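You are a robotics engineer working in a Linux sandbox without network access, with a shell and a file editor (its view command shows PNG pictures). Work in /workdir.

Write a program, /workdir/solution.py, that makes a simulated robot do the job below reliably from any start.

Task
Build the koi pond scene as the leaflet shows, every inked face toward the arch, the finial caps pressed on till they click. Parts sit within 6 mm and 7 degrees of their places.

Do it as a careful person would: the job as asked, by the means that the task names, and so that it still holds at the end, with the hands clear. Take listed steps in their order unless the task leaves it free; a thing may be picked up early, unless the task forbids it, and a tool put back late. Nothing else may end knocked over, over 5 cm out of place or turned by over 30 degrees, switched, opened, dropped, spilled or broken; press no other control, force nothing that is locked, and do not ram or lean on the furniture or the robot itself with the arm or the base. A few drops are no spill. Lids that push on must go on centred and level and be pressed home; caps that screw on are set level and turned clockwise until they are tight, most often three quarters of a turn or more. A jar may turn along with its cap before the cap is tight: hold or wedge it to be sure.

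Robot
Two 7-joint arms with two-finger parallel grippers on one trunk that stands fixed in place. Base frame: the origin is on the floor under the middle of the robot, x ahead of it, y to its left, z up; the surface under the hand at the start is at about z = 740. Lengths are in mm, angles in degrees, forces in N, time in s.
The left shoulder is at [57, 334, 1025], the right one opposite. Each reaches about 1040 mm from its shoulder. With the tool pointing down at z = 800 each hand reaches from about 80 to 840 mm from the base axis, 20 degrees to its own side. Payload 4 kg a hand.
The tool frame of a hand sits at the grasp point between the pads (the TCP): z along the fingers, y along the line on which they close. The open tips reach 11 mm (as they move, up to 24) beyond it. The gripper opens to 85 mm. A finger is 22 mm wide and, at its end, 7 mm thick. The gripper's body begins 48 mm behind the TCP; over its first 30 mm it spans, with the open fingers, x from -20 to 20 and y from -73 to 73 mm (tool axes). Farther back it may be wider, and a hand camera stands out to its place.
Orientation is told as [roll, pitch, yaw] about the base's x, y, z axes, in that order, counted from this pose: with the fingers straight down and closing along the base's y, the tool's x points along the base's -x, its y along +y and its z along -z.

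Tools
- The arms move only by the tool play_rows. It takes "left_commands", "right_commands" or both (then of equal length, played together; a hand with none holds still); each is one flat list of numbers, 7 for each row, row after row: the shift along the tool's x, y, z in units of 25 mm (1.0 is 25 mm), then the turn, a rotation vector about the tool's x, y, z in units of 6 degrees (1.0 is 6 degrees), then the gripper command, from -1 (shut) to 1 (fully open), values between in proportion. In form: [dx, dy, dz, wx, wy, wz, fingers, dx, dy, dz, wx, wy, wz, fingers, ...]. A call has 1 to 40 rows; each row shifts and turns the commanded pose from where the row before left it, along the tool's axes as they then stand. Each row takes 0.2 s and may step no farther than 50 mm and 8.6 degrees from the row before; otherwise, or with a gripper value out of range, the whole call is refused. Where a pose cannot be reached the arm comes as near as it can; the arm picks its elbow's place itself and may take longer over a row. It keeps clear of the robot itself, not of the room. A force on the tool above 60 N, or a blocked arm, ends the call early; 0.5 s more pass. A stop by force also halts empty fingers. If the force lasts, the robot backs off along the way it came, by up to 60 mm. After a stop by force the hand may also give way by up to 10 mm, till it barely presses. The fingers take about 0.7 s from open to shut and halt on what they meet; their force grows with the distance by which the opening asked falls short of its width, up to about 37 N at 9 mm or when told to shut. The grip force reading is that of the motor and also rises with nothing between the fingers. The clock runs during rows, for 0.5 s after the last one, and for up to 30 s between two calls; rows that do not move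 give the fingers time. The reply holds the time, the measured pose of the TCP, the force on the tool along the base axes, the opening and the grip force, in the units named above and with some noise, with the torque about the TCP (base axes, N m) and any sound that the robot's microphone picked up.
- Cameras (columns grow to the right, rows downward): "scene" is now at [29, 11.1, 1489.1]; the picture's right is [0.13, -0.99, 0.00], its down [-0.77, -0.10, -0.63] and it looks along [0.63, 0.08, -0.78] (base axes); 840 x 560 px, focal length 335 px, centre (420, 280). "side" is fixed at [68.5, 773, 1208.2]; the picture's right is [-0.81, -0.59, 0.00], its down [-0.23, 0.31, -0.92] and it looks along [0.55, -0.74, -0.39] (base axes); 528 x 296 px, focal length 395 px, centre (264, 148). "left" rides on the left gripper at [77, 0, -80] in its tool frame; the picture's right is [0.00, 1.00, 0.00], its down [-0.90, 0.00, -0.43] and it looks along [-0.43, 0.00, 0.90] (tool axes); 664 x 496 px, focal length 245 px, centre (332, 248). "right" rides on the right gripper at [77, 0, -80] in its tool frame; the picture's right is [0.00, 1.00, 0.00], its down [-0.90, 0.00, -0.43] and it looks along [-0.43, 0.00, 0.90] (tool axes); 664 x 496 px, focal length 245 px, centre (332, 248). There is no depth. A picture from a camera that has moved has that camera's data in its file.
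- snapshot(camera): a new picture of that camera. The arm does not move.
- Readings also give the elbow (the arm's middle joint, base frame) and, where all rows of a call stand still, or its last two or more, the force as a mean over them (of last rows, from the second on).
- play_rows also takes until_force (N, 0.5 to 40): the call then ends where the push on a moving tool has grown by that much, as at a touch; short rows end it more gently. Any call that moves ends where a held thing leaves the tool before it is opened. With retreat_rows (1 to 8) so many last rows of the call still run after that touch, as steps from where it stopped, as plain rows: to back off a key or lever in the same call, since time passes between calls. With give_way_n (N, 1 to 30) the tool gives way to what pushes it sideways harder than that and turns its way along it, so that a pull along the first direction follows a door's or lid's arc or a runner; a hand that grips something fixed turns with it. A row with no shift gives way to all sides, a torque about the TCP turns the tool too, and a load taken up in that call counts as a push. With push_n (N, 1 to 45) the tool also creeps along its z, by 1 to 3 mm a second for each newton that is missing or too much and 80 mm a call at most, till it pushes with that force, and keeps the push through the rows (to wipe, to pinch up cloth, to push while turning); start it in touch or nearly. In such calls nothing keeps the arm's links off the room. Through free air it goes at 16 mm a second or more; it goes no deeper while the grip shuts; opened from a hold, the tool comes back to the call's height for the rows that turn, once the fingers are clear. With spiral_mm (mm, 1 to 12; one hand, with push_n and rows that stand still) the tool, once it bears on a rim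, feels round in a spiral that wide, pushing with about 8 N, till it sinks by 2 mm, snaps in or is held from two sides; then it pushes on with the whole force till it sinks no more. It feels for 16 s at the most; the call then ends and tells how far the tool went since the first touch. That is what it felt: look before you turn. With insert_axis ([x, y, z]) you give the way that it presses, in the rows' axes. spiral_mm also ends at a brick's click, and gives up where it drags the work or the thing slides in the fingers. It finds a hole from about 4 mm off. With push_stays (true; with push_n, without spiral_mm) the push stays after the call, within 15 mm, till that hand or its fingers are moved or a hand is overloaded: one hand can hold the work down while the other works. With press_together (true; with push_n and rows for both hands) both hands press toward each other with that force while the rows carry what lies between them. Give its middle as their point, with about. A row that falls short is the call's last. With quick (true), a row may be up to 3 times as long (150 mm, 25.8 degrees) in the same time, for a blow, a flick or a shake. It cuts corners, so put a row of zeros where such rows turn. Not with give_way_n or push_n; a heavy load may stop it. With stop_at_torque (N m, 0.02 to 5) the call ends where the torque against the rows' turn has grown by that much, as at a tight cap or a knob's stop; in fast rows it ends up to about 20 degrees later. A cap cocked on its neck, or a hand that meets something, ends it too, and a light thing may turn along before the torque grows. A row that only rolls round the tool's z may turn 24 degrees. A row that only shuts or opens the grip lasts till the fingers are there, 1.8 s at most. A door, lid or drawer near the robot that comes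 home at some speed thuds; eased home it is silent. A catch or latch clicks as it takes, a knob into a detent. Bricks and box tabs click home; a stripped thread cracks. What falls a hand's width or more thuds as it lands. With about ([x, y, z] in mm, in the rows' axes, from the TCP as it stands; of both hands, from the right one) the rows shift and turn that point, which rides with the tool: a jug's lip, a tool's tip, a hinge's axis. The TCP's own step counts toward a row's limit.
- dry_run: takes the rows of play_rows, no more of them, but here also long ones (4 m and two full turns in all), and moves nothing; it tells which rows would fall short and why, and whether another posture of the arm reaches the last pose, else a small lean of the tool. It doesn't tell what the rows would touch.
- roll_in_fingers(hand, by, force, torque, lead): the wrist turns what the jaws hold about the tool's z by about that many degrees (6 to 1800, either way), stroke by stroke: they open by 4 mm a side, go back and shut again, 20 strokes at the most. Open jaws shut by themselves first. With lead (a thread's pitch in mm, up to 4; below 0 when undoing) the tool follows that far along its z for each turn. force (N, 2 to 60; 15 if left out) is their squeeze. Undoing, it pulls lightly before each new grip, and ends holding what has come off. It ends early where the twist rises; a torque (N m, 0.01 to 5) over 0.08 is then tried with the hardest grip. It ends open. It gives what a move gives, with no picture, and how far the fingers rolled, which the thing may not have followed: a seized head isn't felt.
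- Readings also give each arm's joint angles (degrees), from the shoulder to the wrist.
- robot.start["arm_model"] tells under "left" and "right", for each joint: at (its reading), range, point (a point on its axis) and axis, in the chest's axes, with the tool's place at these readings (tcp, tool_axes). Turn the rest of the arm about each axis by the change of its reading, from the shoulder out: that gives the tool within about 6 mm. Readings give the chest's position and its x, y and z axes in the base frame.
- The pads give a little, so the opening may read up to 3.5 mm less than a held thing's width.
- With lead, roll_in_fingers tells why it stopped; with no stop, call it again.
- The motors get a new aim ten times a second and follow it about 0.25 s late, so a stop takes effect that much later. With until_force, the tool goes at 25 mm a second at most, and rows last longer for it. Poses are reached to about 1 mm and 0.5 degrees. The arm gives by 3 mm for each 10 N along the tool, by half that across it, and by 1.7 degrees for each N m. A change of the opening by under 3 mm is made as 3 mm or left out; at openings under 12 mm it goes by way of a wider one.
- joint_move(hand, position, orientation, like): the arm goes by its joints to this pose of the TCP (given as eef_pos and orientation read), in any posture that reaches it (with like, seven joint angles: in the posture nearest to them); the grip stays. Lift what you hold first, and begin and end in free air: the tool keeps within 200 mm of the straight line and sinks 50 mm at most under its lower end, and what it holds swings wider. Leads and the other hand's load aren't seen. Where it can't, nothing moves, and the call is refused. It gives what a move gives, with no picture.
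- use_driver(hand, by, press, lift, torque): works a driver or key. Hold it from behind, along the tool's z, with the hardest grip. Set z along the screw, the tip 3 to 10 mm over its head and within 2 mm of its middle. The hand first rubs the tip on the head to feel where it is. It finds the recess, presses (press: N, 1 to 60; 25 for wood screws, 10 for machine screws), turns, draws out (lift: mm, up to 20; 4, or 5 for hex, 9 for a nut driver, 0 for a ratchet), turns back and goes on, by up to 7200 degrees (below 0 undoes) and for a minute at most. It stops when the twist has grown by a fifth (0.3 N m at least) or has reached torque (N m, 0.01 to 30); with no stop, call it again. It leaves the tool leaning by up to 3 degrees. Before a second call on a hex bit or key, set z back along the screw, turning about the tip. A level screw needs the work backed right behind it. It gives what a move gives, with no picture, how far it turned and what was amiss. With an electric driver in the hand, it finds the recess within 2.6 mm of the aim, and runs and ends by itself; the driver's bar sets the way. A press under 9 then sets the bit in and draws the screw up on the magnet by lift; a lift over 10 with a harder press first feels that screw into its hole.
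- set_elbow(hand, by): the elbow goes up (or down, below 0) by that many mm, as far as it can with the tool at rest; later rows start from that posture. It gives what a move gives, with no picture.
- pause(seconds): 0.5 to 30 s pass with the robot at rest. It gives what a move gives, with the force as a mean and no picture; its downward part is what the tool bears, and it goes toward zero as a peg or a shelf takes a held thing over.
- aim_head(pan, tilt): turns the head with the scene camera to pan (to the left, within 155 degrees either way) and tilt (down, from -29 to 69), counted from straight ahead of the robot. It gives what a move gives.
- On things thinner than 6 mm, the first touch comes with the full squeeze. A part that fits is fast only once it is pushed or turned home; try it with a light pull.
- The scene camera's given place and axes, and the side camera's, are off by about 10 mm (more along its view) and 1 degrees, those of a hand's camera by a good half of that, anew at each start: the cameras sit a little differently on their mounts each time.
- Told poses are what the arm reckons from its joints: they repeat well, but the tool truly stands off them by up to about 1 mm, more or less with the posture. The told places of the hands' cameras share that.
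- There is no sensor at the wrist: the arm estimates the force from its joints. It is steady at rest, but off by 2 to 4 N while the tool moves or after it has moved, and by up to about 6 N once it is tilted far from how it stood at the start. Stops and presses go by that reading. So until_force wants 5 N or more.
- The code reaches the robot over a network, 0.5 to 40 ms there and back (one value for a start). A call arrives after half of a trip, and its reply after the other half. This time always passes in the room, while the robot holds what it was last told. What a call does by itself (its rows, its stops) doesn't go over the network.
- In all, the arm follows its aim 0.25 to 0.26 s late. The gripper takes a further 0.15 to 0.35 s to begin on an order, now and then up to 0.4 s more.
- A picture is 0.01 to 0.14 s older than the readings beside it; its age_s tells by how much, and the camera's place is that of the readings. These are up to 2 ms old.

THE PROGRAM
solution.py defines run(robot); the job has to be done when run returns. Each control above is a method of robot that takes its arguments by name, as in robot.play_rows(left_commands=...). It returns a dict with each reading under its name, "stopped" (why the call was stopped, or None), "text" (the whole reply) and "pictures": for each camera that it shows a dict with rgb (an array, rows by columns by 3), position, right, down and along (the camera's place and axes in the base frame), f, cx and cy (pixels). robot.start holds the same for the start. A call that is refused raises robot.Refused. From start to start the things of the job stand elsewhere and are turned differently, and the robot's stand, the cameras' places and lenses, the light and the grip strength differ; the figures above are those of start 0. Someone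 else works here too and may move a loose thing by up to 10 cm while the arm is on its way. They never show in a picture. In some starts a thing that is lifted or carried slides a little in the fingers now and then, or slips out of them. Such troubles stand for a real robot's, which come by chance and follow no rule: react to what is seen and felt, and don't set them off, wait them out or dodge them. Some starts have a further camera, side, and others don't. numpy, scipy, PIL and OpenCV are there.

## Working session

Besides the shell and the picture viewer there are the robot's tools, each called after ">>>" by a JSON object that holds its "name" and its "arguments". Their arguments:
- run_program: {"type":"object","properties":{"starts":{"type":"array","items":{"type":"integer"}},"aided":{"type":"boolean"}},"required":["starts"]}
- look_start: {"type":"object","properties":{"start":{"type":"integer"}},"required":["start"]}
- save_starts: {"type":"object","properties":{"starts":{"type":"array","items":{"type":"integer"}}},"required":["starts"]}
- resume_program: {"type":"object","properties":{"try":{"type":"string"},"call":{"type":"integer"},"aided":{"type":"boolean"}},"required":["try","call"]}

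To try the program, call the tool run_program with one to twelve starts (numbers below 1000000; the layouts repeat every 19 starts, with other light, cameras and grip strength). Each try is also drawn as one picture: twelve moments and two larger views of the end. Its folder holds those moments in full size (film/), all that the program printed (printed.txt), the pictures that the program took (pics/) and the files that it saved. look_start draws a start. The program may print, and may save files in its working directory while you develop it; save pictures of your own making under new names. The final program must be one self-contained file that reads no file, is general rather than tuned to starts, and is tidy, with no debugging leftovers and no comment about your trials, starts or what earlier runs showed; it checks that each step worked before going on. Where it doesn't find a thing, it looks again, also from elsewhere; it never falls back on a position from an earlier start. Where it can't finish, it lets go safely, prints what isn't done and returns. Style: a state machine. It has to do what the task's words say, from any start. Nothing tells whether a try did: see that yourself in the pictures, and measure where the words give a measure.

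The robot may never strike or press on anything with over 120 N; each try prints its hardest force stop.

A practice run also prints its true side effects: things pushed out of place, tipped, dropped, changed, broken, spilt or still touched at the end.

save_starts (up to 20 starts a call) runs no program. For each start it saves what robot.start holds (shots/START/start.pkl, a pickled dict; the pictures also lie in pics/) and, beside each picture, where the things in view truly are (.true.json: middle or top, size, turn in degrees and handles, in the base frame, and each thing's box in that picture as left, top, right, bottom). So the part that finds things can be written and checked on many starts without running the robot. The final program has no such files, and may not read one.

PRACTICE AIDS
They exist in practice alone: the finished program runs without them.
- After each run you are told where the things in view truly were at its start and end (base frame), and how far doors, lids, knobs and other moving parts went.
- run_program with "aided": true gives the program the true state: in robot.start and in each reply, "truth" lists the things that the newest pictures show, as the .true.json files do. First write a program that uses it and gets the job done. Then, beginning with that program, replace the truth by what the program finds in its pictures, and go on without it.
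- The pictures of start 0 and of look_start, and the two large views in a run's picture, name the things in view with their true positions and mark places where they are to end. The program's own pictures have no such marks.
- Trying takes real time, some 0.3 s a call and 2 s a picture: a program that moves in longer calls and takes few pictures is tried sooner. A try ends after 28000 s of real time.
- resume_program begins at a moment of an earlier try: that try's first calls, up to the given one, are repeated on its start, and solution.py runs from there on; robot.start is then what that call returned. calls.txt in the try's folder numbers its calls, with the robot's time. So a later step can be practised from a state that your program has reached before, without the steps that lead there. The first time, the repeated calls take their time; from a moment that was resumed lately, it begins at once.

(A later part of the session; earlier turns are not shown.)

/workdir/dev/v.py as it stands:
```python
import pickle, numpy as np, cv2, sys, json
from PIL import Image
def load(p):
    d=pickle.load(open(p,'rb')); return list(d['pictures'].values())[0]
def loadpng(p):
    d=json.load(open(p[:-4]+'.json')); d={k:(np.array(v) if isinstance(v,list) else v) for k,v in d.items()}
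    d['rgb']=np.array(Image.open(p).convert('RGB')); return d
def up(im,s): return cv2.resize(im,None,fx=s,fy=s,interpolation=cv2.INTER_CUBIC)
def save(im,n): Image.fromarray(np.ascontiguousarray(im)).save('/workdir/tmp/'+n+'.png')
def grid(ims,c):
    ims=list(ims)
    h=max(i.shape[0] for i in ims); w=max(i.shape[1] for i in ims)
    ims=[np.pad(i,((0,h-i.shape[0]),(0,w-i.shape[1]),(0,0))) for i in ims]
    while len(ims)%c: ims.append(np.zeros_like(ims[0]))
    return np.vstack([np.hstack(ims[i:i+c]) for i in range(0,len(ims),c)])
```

View /workdir/tmp/b.png

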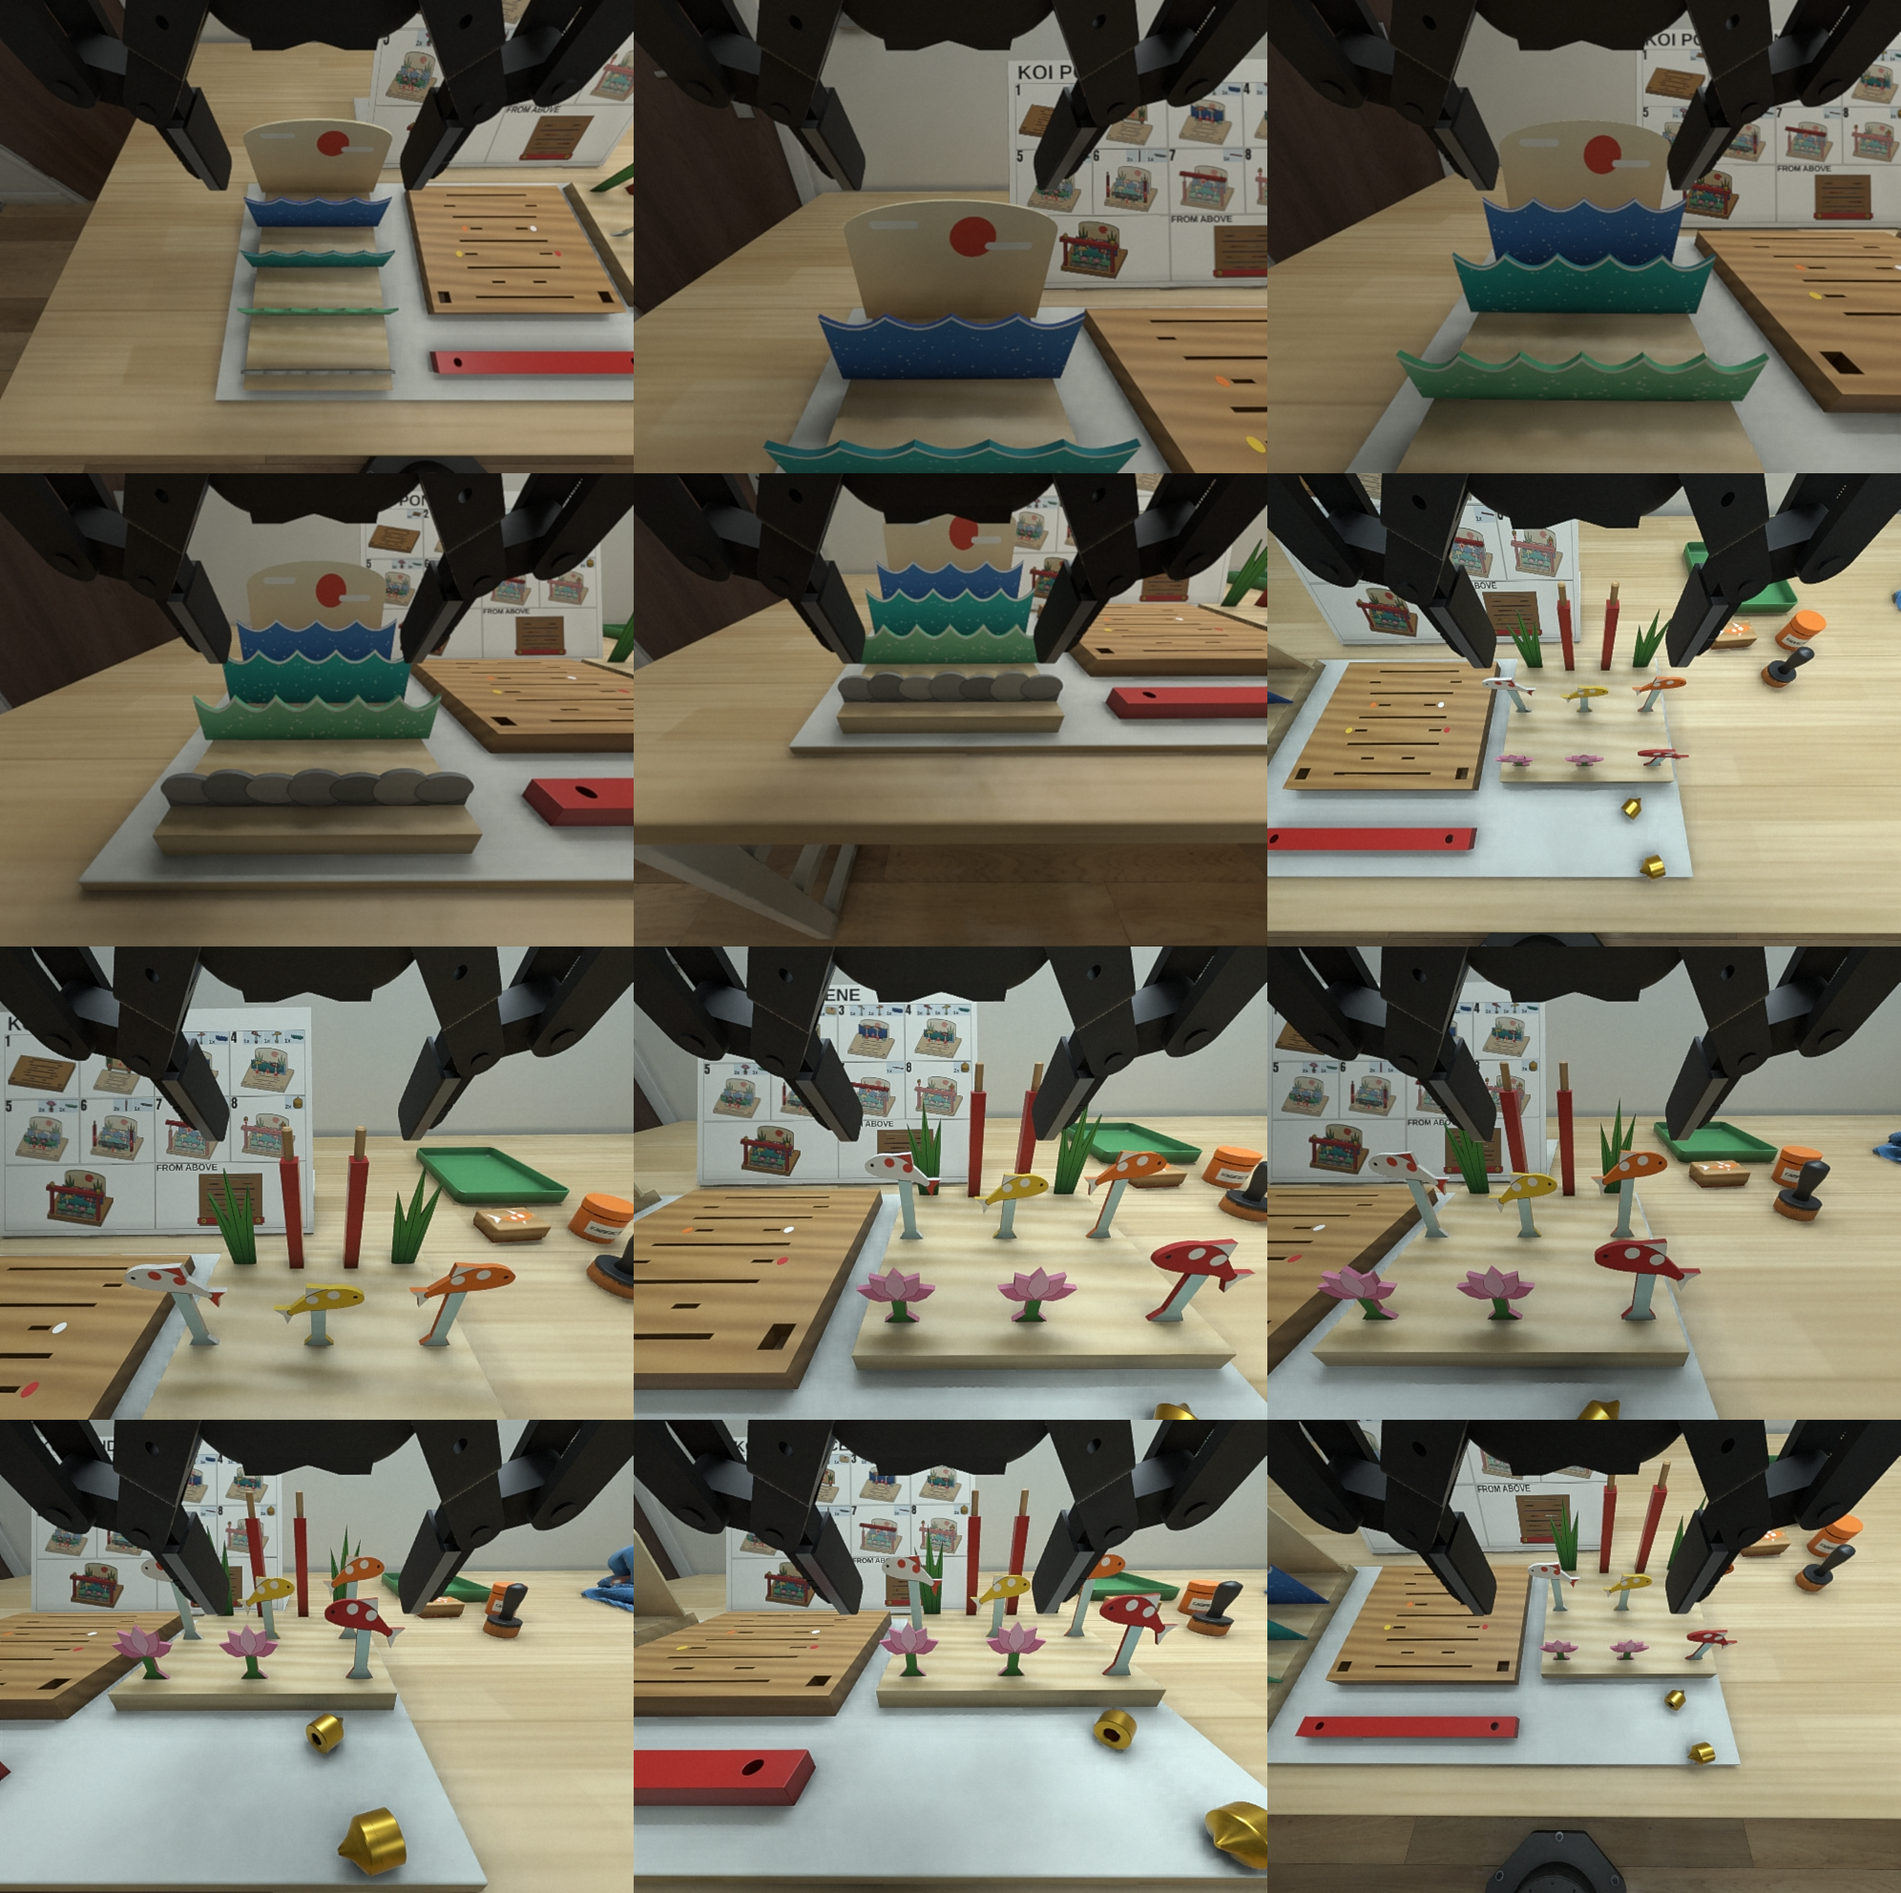

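View /workdir/tmp/c.png

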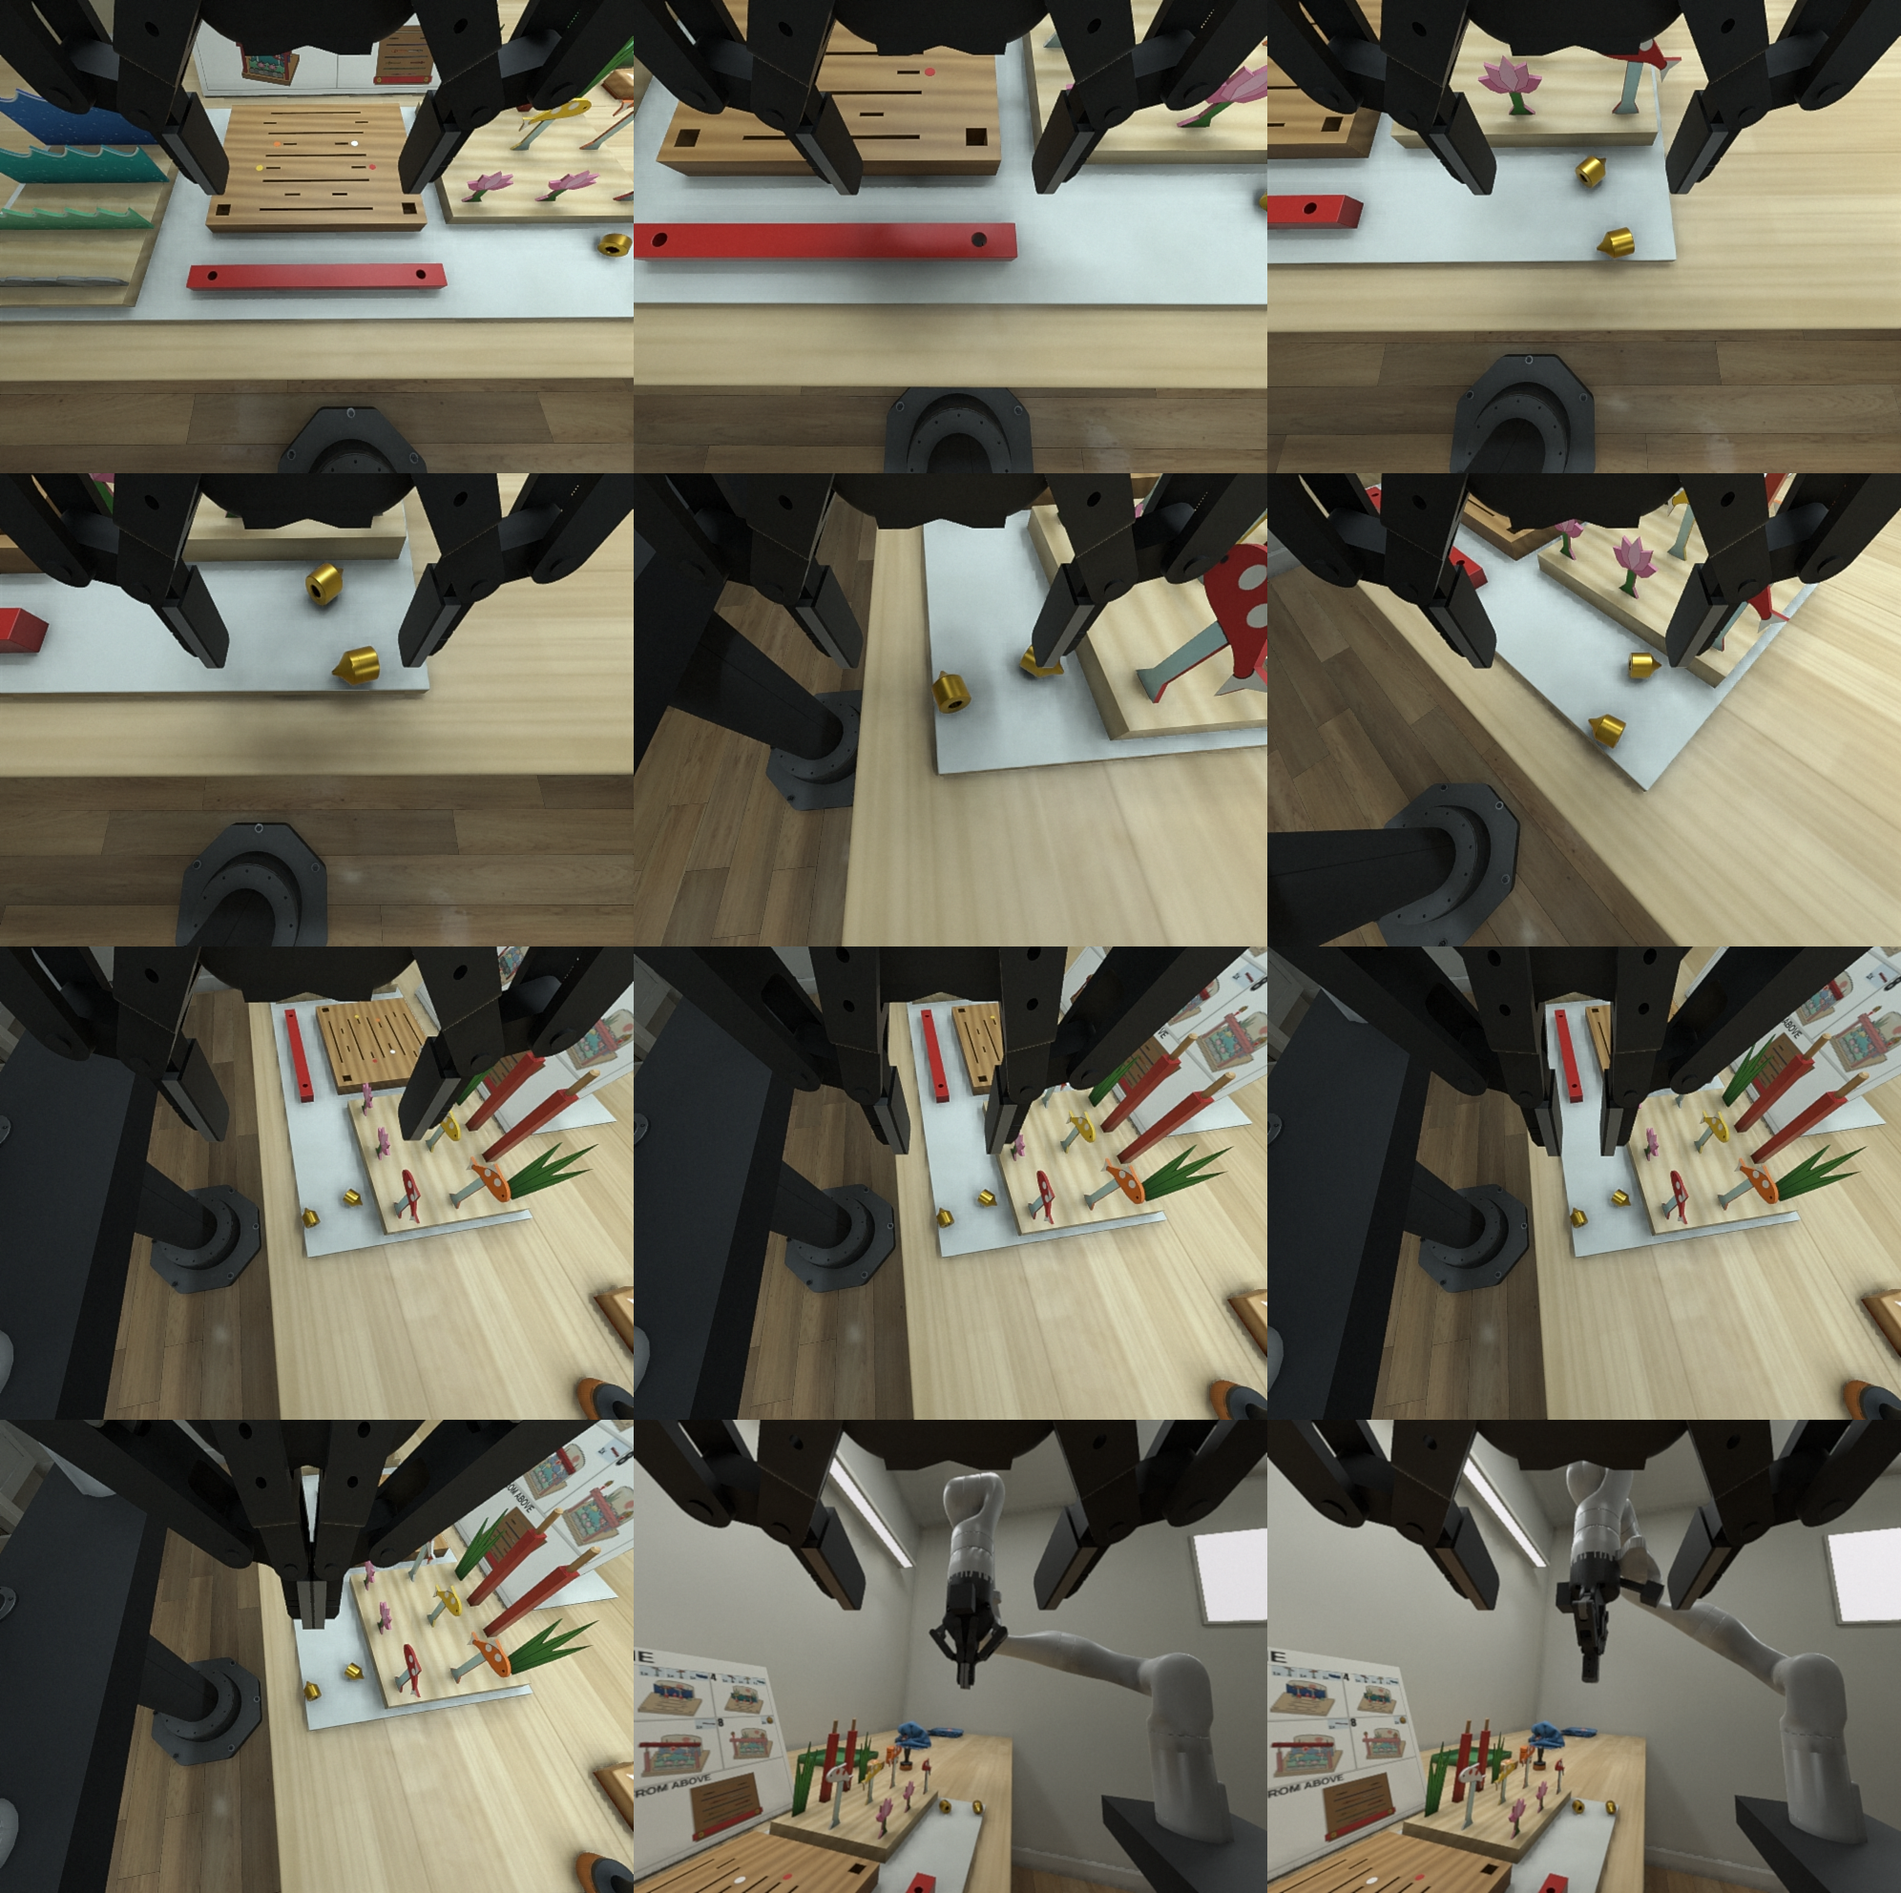

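```bash
cd /workdir; cat > dev/g.py <<'EOF'
import pickle, glob, numpy as np, cv2
from scipy.spatial.transform import Rotation as Rot
from scipy.optimize import least_squares
from scipy.ndimage import map_coordinates, gaussian_filter
from v import *
def camR(p):
    R=np.array([p['right'],p['down'],p['along']],float).T
    u,_,vt=np.linalg.svd(R); return u@vt
def cam(p,c=np.zeros(6)):
    R=camR(p); return np.array(p['position'])+R@c[:3], R@Rot.from_rotvec(c[3:6],degrees=True).as_matrix()
def proj(p,X,c=np.zeros(6)):
    t,R=cam(p,c); q=(np.asarray(X,float)-t)@R
    return np.stack([p['cx']+p['f']*q[...,0]/q[...,2],p['cy']+p['f']*q[...,1]/q[...,2]],-1)
def rect(p,o,eu,ev,nu,nv,s,c=np.zeros(6)):
    u,v=np.meshgrid(np.arange(nu)/s,np.arange(nv)/s)
    X=np.array(o,float)+u[...,None]*np.array(eu)+v[...,None]*np.array(ev)
    q=(proj(p,X,c)-0.5).astype(np.float32)
    return cv2.remap(p['rgb'],q[...,0],q[...,1],cv2.INTER_CUBIC)
EOF
cd dev; python3 -c "
from g import *
f=sorted(glob.glob('../runs/003_start0/base_left*.pkl'))
P=[load(x) for x in f]
print(P[0]['position'],P[0]['right'],P[0]['f'])
save(grid([rect(P[i],[740,230,767],[0,-1,0],[-1,0,0],650,650,2.5) for i in (0,1,2,5,11,6)],3),'a')
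"
```

```text
[ 542.8   98.7 1028.5] [-0.0028  1.     -0.0048] 244.6
```

View /workdir/tmp/a.png

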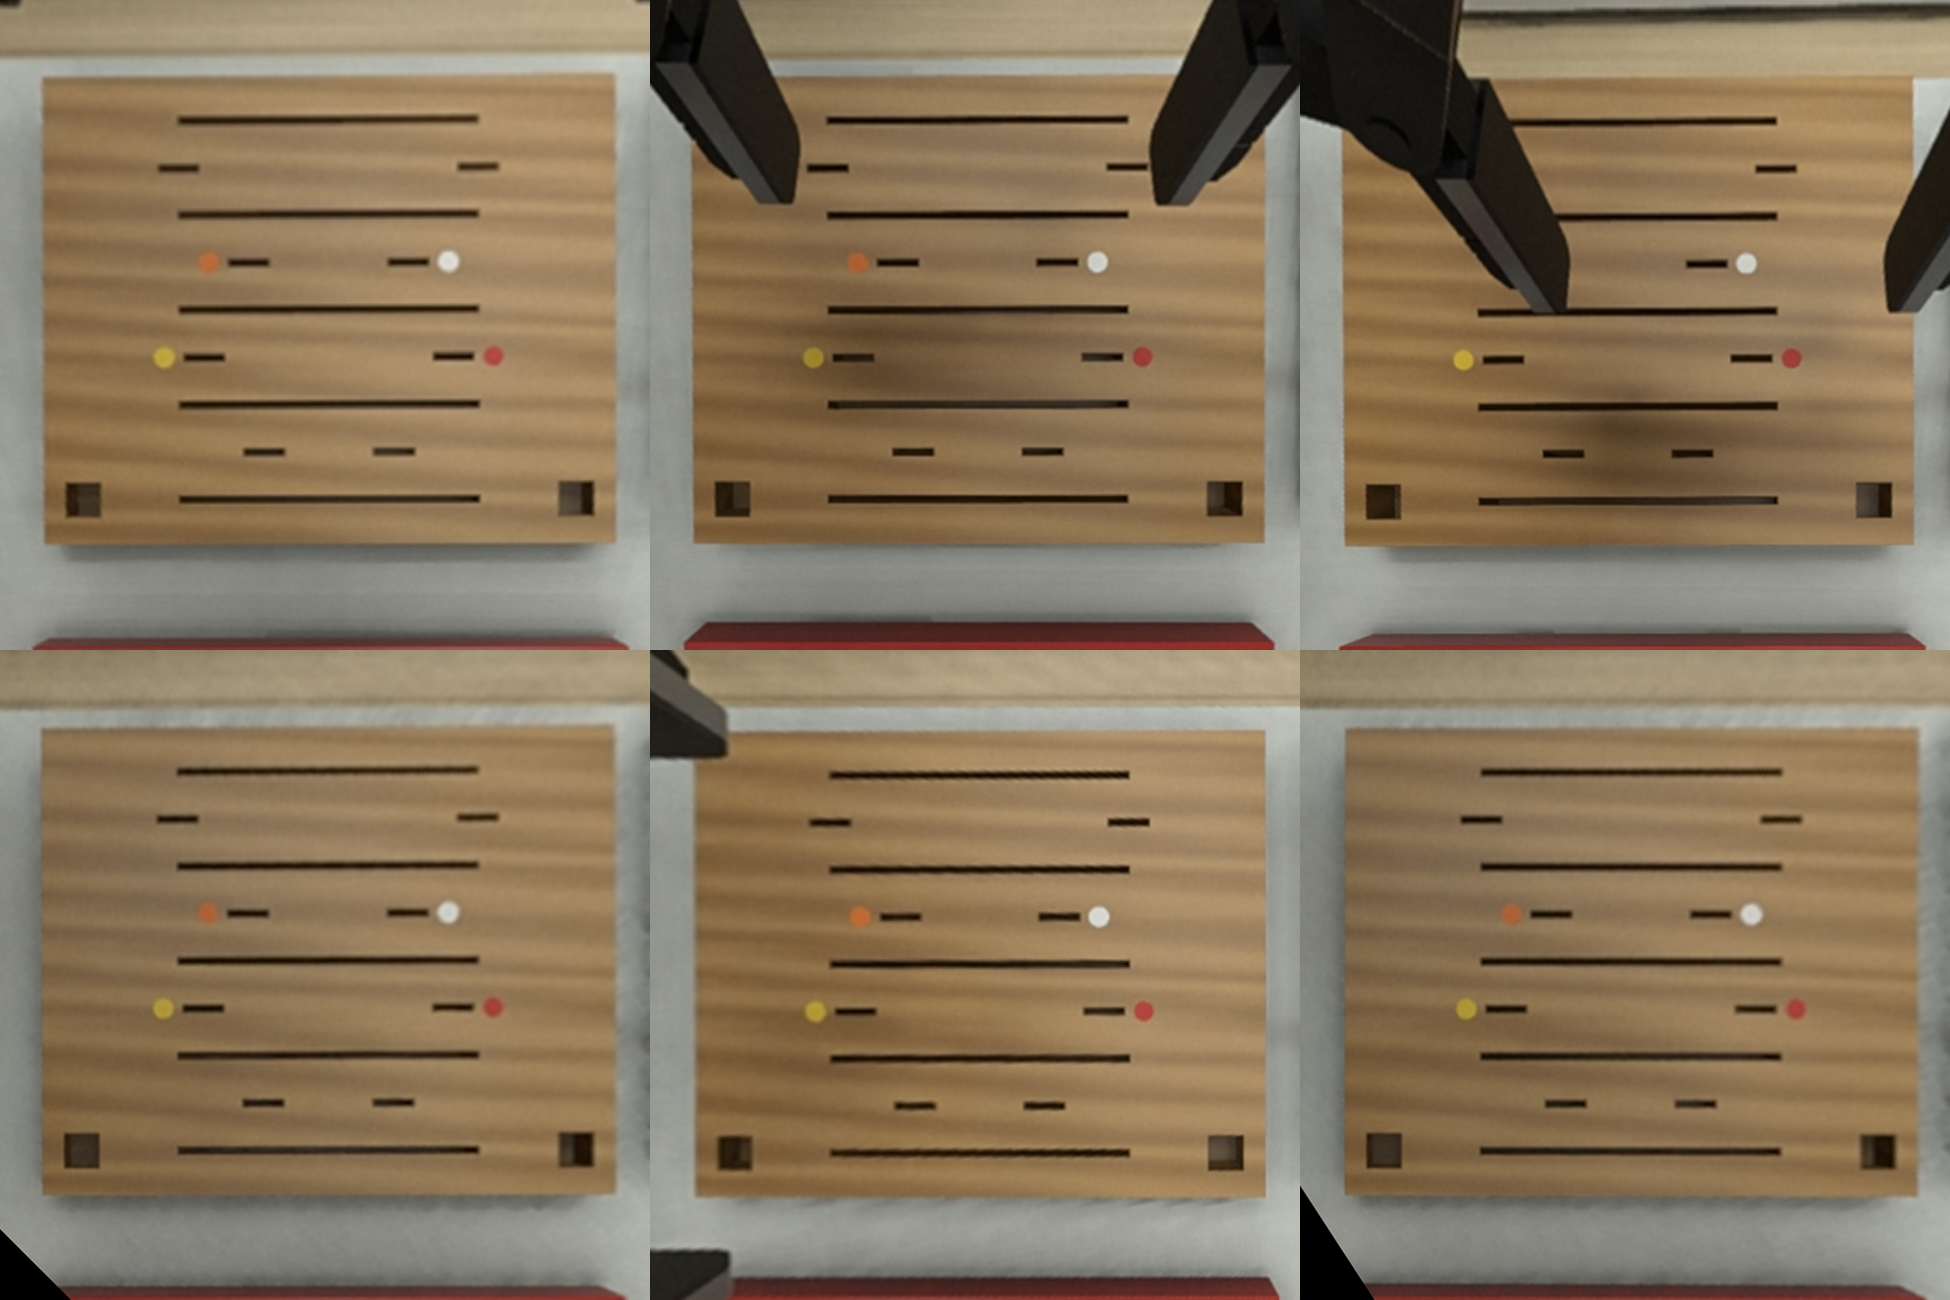

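```bash
cd /workdir/dev; cat > cal1.py <<'EOF'
from g import *
np.set_printoptions(precision=3,suppress=True,linewidth=200)
f=sorted(glob.glob('../runs/003_start0/base_left*.pkl'))
P=[load(x) for x in f]; P=[P[i] for i in (0,1,2,3,4,5,6,9,10,11)]
# model params
names=['pitch','L','l','w','y1','y3','y5','y7','yp','xp','hs','bx0','bx1','by','bias']
m0=np.array([19,120.4,16.4,3.3,60,32,50,26,98.5,-76,14.3,-94,94,114,0.])
def model(m):
    d=dict(zip(names,m)); R=[]
    for r in range(9):
        x=(4-r)*d['pitch']
        if r%2==0: R.append((x,0,d['w'],d['L'],12,1))
        else:
            for s in (1,-1): R.append((x,s*d['y%d'%r],d['w'],d['l'],3,1))
    for s in (1,-1): R.append((d['xp'],s*d['yp'],d['hs'],d['hs'],3,3))
    X=[];N=[];K=[]
    for x,y,w,l,n,n2 in R:
        for s in (1,-1):
            for t in ((np.arange(n)+1)/(n+1)-.5): X.append((x+s*w/2,y+t*l,0)); N.append((s,0,0)); K.append(0)
            for t in ((np.arange(n2)+1)/(n2+1)-.5): X.append((x+t*w,y+s*l/2,0)); N.append((0,s,0)); K.append(0)
    for t in np.linspace(-.9,.9,10):
        X.append((d['bx1'],t*114,0));N.append((1,0,0));K.append(1)
        X.append((d['bx0'],t*114,0));N.append((-1,0,0));K.append(1)
        for s in (1,-1): X.append((t*94,s*d['by'],0));N.append((0,s,0));K.append(1)
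    return np.array(X,float),np.array(N,float),np.array(K)
def world(b,X): return X@Rot.from_euler('z',b[3],degrees=True).as_matrix().T+b[:3]
def measure(p,c,b,m,rad):
    X,N,K=model(m); T=np.cross(N,[0,0,1])
    q=proj(p,world(b,X),c); t=proj(p,world(b,X+T*.1),c)-q; t/=np.linalg.norm(t,axis=1)[:,None]
    n=np.stack([t[:,1],-t[:,0]],1); n*=np.sign(((proj(p,world(b,X+N*.1),c)-q)*n).sum(1))[:,None]
    im=p['rgb'].astype(float); ch=[im[...,0], im[...,2]-im[...,0]]
    s=np.arange(-rad-1,rad+1.01,.25); pts=q[:,None]+s[None,:,None]*n[:,None]-.5
    pr=np.where(K[:,None]==0,*[np.mean([map_coordinates(h,[pts[...,1]+k*t[:,1,None],pts[...,0]+k*t[:,0,None]],order=3,mode='nearest') for k in (-.6,0,.6)],0) for h in ch])
    g=pr[:,4:]-pr[:,:-4]; ss=s[2:-2]; i=np.clip(g.argmax(1),1,g.shape[1]-2); a=np.arange(len(i))
    y0,y1,y2=g[a,i-1],g[a,i],g[a,i+1]; off=ss[i]+.25*.5*(y0-y2)/np.minimum(y0-2*y1+y2,-1e-6)
    dark=gaussian_filter(im.max(2),3)
    ok=(y1>15)&(y1>=y0)&(y1>=y2)&(q>5).all(1)&(q<[659,491]).all(1)
    ok&=map_coordinates(dark,[q[:,1],q[:,0]],order=1)>70
    return ok,q+off[:,None]*n,n,K
c=np.zeros(6); b=np.array([616,99,767,0.]); m=m0.copy(); cv=np.zeros((len(P),6))
for it,rad in enumerate((4,3,2,1.5,1.5)):
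    M=[measure(p,c+cv[i],b,m,rad) for i,p in enumerate(P)]
    def res(z,full=False):
        c,b,m,cv=z[:6],z[6:10],z[10:10+len(m0)],z[10+len(m0):].reshape(-1,6)
        X=world(b,model(m)[0]); r=[]
        for p,k,(ok,q,n,K) in zip(P,cv,M): r.append((((proj(p,X,c+k)-q)*n).sum(1)+m[-1]*(K==0))[ok]/.15)
        if full: return r
        return np.concatenate(r+[cv.ravel()/np.tile([.3,.3,.3,.05,.05,.05],len(P)),(m-m0)/3])
    z=least_squares(res,np.r_[c,b,m,cv.ravel()],loss='soft_l1').x
    c,b,m,cv=z[:6],z[6:10],z[10:10+len(m0)],z[10+len(m0):].reshape(-1,6)
    print(c,b,dict(zip(names,m.round(2).tolist())),[(len(r),round(np.median(abs(r))*.15,3)) for r in res(z,True)])
print(cv)
EOF
python3 cal1.py
```

```text
[-1.129 -0.132  0.022  0.145  0.23   0.149] [615.237  98.936 766.154   0.053] {'pitch': 18.99, 'L': 121.21, 'l': 17.28, 'w': 3.66, 'y1': 59.98, 'y3': 31.96, 'y5': 49.93, 'y7': 25.99, 'yp': 98.83, 'xp': -75.94, 'hs': 14.74, 'bx0': -93.95, 'bx1': 93.6, 'by': 114.72, 'bias': -0.45} [(258, np.float64(0.111)), (253, np.float64(0.114)), (209, np.float64(0.122)), (200, np.float64(0.11)), (135, np.float64(0.116)), (256, np.float64(0.059)), (257, np.float64(0.066)), (258, np.float64(0.13)), (257, np.float64(0.063)), (255, np.float64(0.101))]
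[-1.092 -0.194  0.092  0.157  0.24   0.121] [615.191  99.012 766.014   0.083] {'pitch': 19.0, 'L': 121.2, 'l': 17.24, 'w': 3.7, 'y1': 60.0, 'y3': 31.96, 'y5': 49.94, 'y7': 25.98, 'yp': 98.86, 'xp': -75.95, 'hs': 14.77, 'bx0': -93.96, 'bx1': 93.63, 'by': 114.74, 'bias': -0.47} [(258, np.float64(0.111)), (253, np.float64(0.108)), (217, np.float64(0.122)), (205, np.float64(0.117)), (146, np.float64(0.112)), (256, np.float64(0.057)), (258, np.float64(0.068)), (258, np.float64(0.132)), (258, np.float64(0.057)), (256, np.float64(0.098))]
[-1.093 -0.193  0.088  0.157  0.241  0.119] [615.194  99.014 766.016   0.086] {'pitch': 19.0, 'L': 121.2, 'l': 17.24, 'w': 3.69, 'y1': 60.0, 'y3': 31.96, 'y5': 49.94, 'y7': 25.98, 'yp': 98.86, 'xp': -75.96, 'hs': 14.76, 'bx0': -93.96, 'bx1': 93.64, 'by': 114.75, 'bias': -0.47} [(258, np.float64(0.112)), (253, np.float64(0.109)), (217, np.float64(0.124)), (204, np.float64(0.116)), (147, np.float64(0.11)), (256, np.float64(0.056)), (258, np.float64(0.067)), (258, np.float64(0.131)), (258, np.float64(0.057)), (256, np.float64(0.098))]
[-1.094 -0.193  0.088  0.157  0.241  0.119] [615.194  99.014 766.016   0.086] {'pitch': 19.0, 'L': 121.2, 'l': 17.24, 'w': 3.69, 'y1': 60.0, 'y3': 31.96, 'y5': 49.94, 'y7': 25.98, 'yp': 98.86, 'xp': -75.96, 'hs': 14.76, 'bx0': -93.96, 'bx1': 93.64, 'by': 114.75, 'bias': -0.47} [(258, np.float64(0.112)), (253, np.float64(0.109)), (217, np.float64(0.123)), (204, np.float64(0.116)), (147, np.float64(0.109)), (256, np.float64(0.056)), (258, np.float64(0.067)), (258, np.float64(0.131)), (258, np.float64(0.057)), (256, np.float64(0.098))]
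[-1.094 -0.193  0.087  0.157  0.241  0.119] [615.194  99.014 766.016   0.086] {'pitch': 19.0, 'L': 121.2, 'l': 17.24, 'w': 3.69, 'y1': 60.0, 'y3': 31.96, 'y5': 49.94, 'y7': 25.98, 'yp': 98.86, 'xp': -75.96, 'hs': 14.76, 'bx0': -93.96, 'bx1': 93.64, 'by': 114.75, 'bias': -0.47} [(258, np.float64(0.112)), (253, np.float64(0.109)), (217, np.float64(0.123)), (204, np.float64(0.116)), (147, np.float64(0.109)), (256, np.float64(0.056)), (258, np.float64(0.067)), (258, np.float64(0.131)), (258, np.float64(0.057)), (256, np.float64(0.098))]
[[ 0.003 -0.341 -0.098  0.022  0.016  0.112]
 [ 0.169 -0.069  0.166  0.124  0.009 -0.047]
 [-0.012 -0.015  0.011  0.018  0.005  0.029]
 [-0.276  0.288 -0.055  0.01  -0.025  0.16 ]
 [-0.658 -0.13   0.11  -0.017  0.019  0.165]
 [-0.366  0.13   0.364  0.032 -0.056  0.048]
 [ 0.547 -0.265 -0.078  0.059 -0.005 -0.218]
 [ 0.215  0.346 -0.115 -0.09   0.12  -0.054]
 [ 0.299 -0.021  0.01  -0.285  0.018 -0.061]
 [-0.083  0.098 -0.208 -0.308 -0.105 -0.084]]
```

```bash
cd /workdir/dev; sed -e "s#^f=sorted.*#f=[glob.glob('../runs/003_start0/*_%d.pkl'%i)[0] for i in (18,19,20,24,25,26)]#" -e "s#^P=\[load.*#P=[load(x) for x in f]#" -e "s#(m-m0)/3#(m-m0)/.01#" -e "s#^m0=.*#m0=np.array([19,121.2,17.2,3.7,60,32,50,26,99,-76,14.8,-94,94,115,-.47])#" -e "s#cv.ravel()/np#(b-[615.6,99.5,766,0])/[.7,.7,.7,.1],cv.ravel()/np#" -e "s#(4,3,2,1.5,1.5)#(5,4,3,2,1.5,1.5)#" cal1.py > cal2.py; python3 cal2.py | tail -8; python3 -c "
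from g import *
cl=np.array([-1.094,-0.193,0.087,0.157,0.241,0.119])
L=lambda i: load(glob.glob('../runs/003_start0/*_%02d.pkl'%i)[0])
def rr(i,x,y,w,h,c,s=4):
    im=rect(L(i),[x,y+w/2,752+h],[0,-1,0],[0,0,-1],int(w*s),int((h+5)*s),s,c).copy()
    for u in range(0,w+1,10):
        for v in range(0,h+1,10): cv2.circle(im,(int(u*s),int(v*s)),2 if (u==w/2 or v==h) else 1,(255,0,255),-1)
    return im
save(np.vstack([grid([rr(14,697.7,354,200,150,cl),rr(14,637.7,354,200,150,cl)],2),grid([rr(15,577.7,354,200,80,cl),rr(16,517.7,354,200,80,cl),rr(16,457.7,354,200,80,cl),rr(17,457.7,354,200,80,cl)],2)]),'a')
"
```

```text
[-3.048  1.819  1.188 -0.082  0.579  0.304] [615.093  99.478 767.388  -0.019] {'pitch': 19.0, 'L': 121.2, 'l': 17.2, 'w': 3.69, 'y1': 60.0, 'y3': 32.0, 'y5': 49.99, 'y7': 26.0, 'yp': 99.02, 'xp': -76.0, 'hs': 14.69, 'bx0': -94.02, 'bx1': 93.99, 'by': 114.97, 'bias': -0.22} [(246, np.float64(0.09)), (78, np.float64(0.167)), (177, np.float64(0.121)), (196, np.float64(0.102)), (230, np.float64(0.103)), (92, np.float64(0.103))]
[-3.048  1.82   1.188 -0.082  0.579  0.304] [615.093  99.478 767.388  -0.019] {'pitch': 19.0, 'L': 121.2, 'l': 17.2, 'w': 3.69, 'y1': 60.0, 'y3': 32.0, 'y5': 49.99, 'y7': 26.0, 'yp': 99.02, 'xp': -76.0, 'hs': 14.69, 'bx0': -94.02, 'bx1': 93.99, 'by': 114.97, 'bias': -0.22} [(246, np.float64(0.09)), (78, np.float64(0.167)), (177, np.float64(0.121)), (196, np.float64(0.103)), (230, np.float64(0.103)), (92, np.float64(0.103))]
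[[ 0.064 -0.262 -0.157 -0.076  0.004 -0.021]
 [ 0.084 -0.073  0.146 -0.012 -0.014  0.048]
 [-0.104 -0.087 -0.188  0.005 -0.017  0.012]
 [-0.067  0.073  0.689  0.003  0.088 -0.026]
 [ 0.009  0.045 -0.042  0.05   0.009  0.021]
 [ 0.012  0.381 -0.068  0.01  -0.032 -0.026]]
```

View /workdir/tmp/a.png

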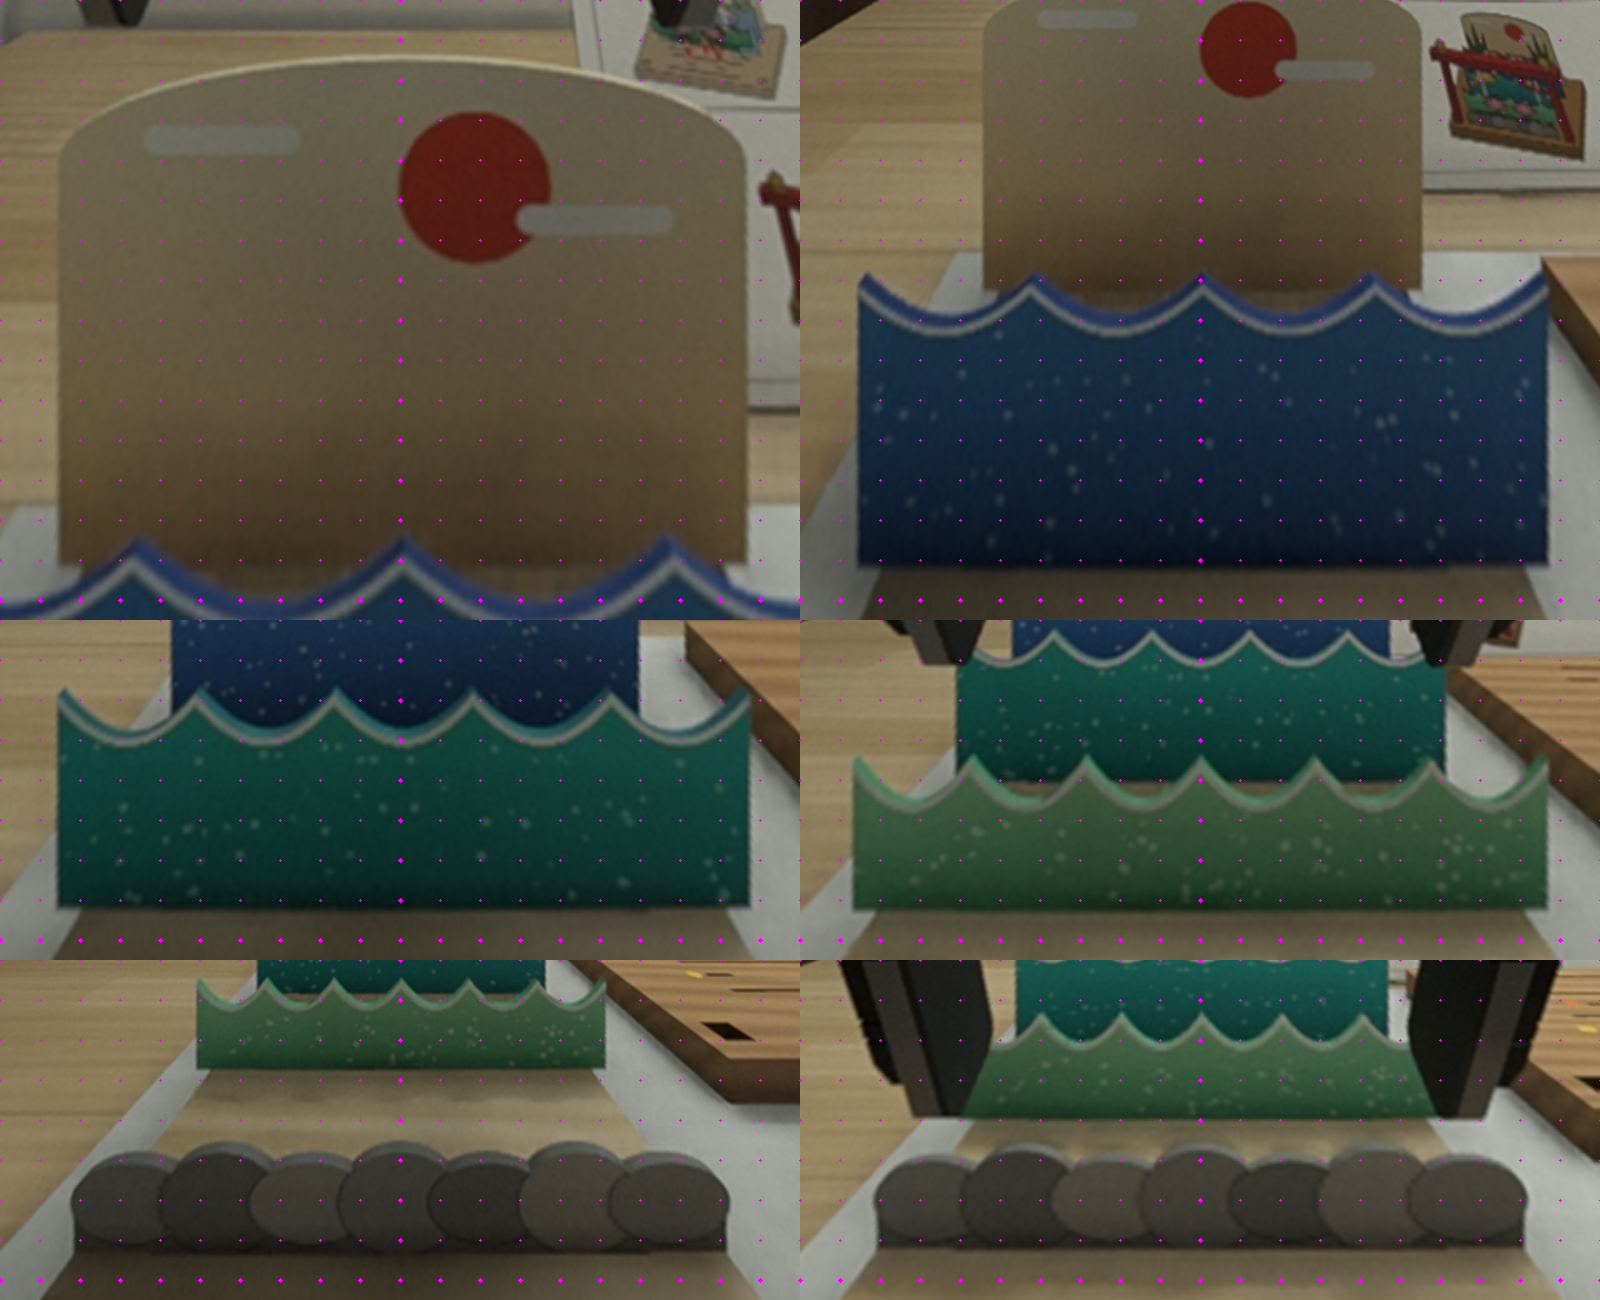

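```bash
cd /workdir/dev; python3 -c "
from g import *
cr=np.array([-3.048,1.82,1.188,-0.082,0.579,0.304])
L=lambda i: load(glob.glob('../runs/003_start0/*_%02d.pkl'%i)[0])
def rr(i,x,y,w,h,c,s=5):
    im=rect(L(i),[x,y+w/2,752+h],[0,-1,0],[0,0,-1],int(w*s),int((h+5)*s),s,c).copy()
    for u in range(0,w+1,10):
        for v in range(0,h+1,10): cv2.circle(im,(int(u*s),int(v*s)),2 if (u==w/2 or v==h) else 1,(255,0,255),-1)
    return im
x=-0.9-1.5; y=-.5
a=np.hstack([rr(19,700+x,-75+y,60,160,cr),rr(19,700+x,-235+y,60,160,cr),rr(19,700+x-5.5,-128+y,40,160,cr),rr(20,700+x-5.5,-128+y,40,160,cr),rr(21,700+x-5.5,-182+y,40,160,cr),rr(21,700+x,-235+y,60,160,cr),rr(20,700+x,-75+y,60,160,cr)])
b=np.hstack([rr(20,625+x,-65+y,80,100,cr),rr(21,625+x,-235+y,80,100,cr),rr(20,625+x,-150+y,80,100,cr),rr(22,550+x,-235+y,80,100,cr),rr(22,550+x,-150+y,60,100,cr)])
save(grid([a,b],1),'a')
"
```

```text
(no output)
```

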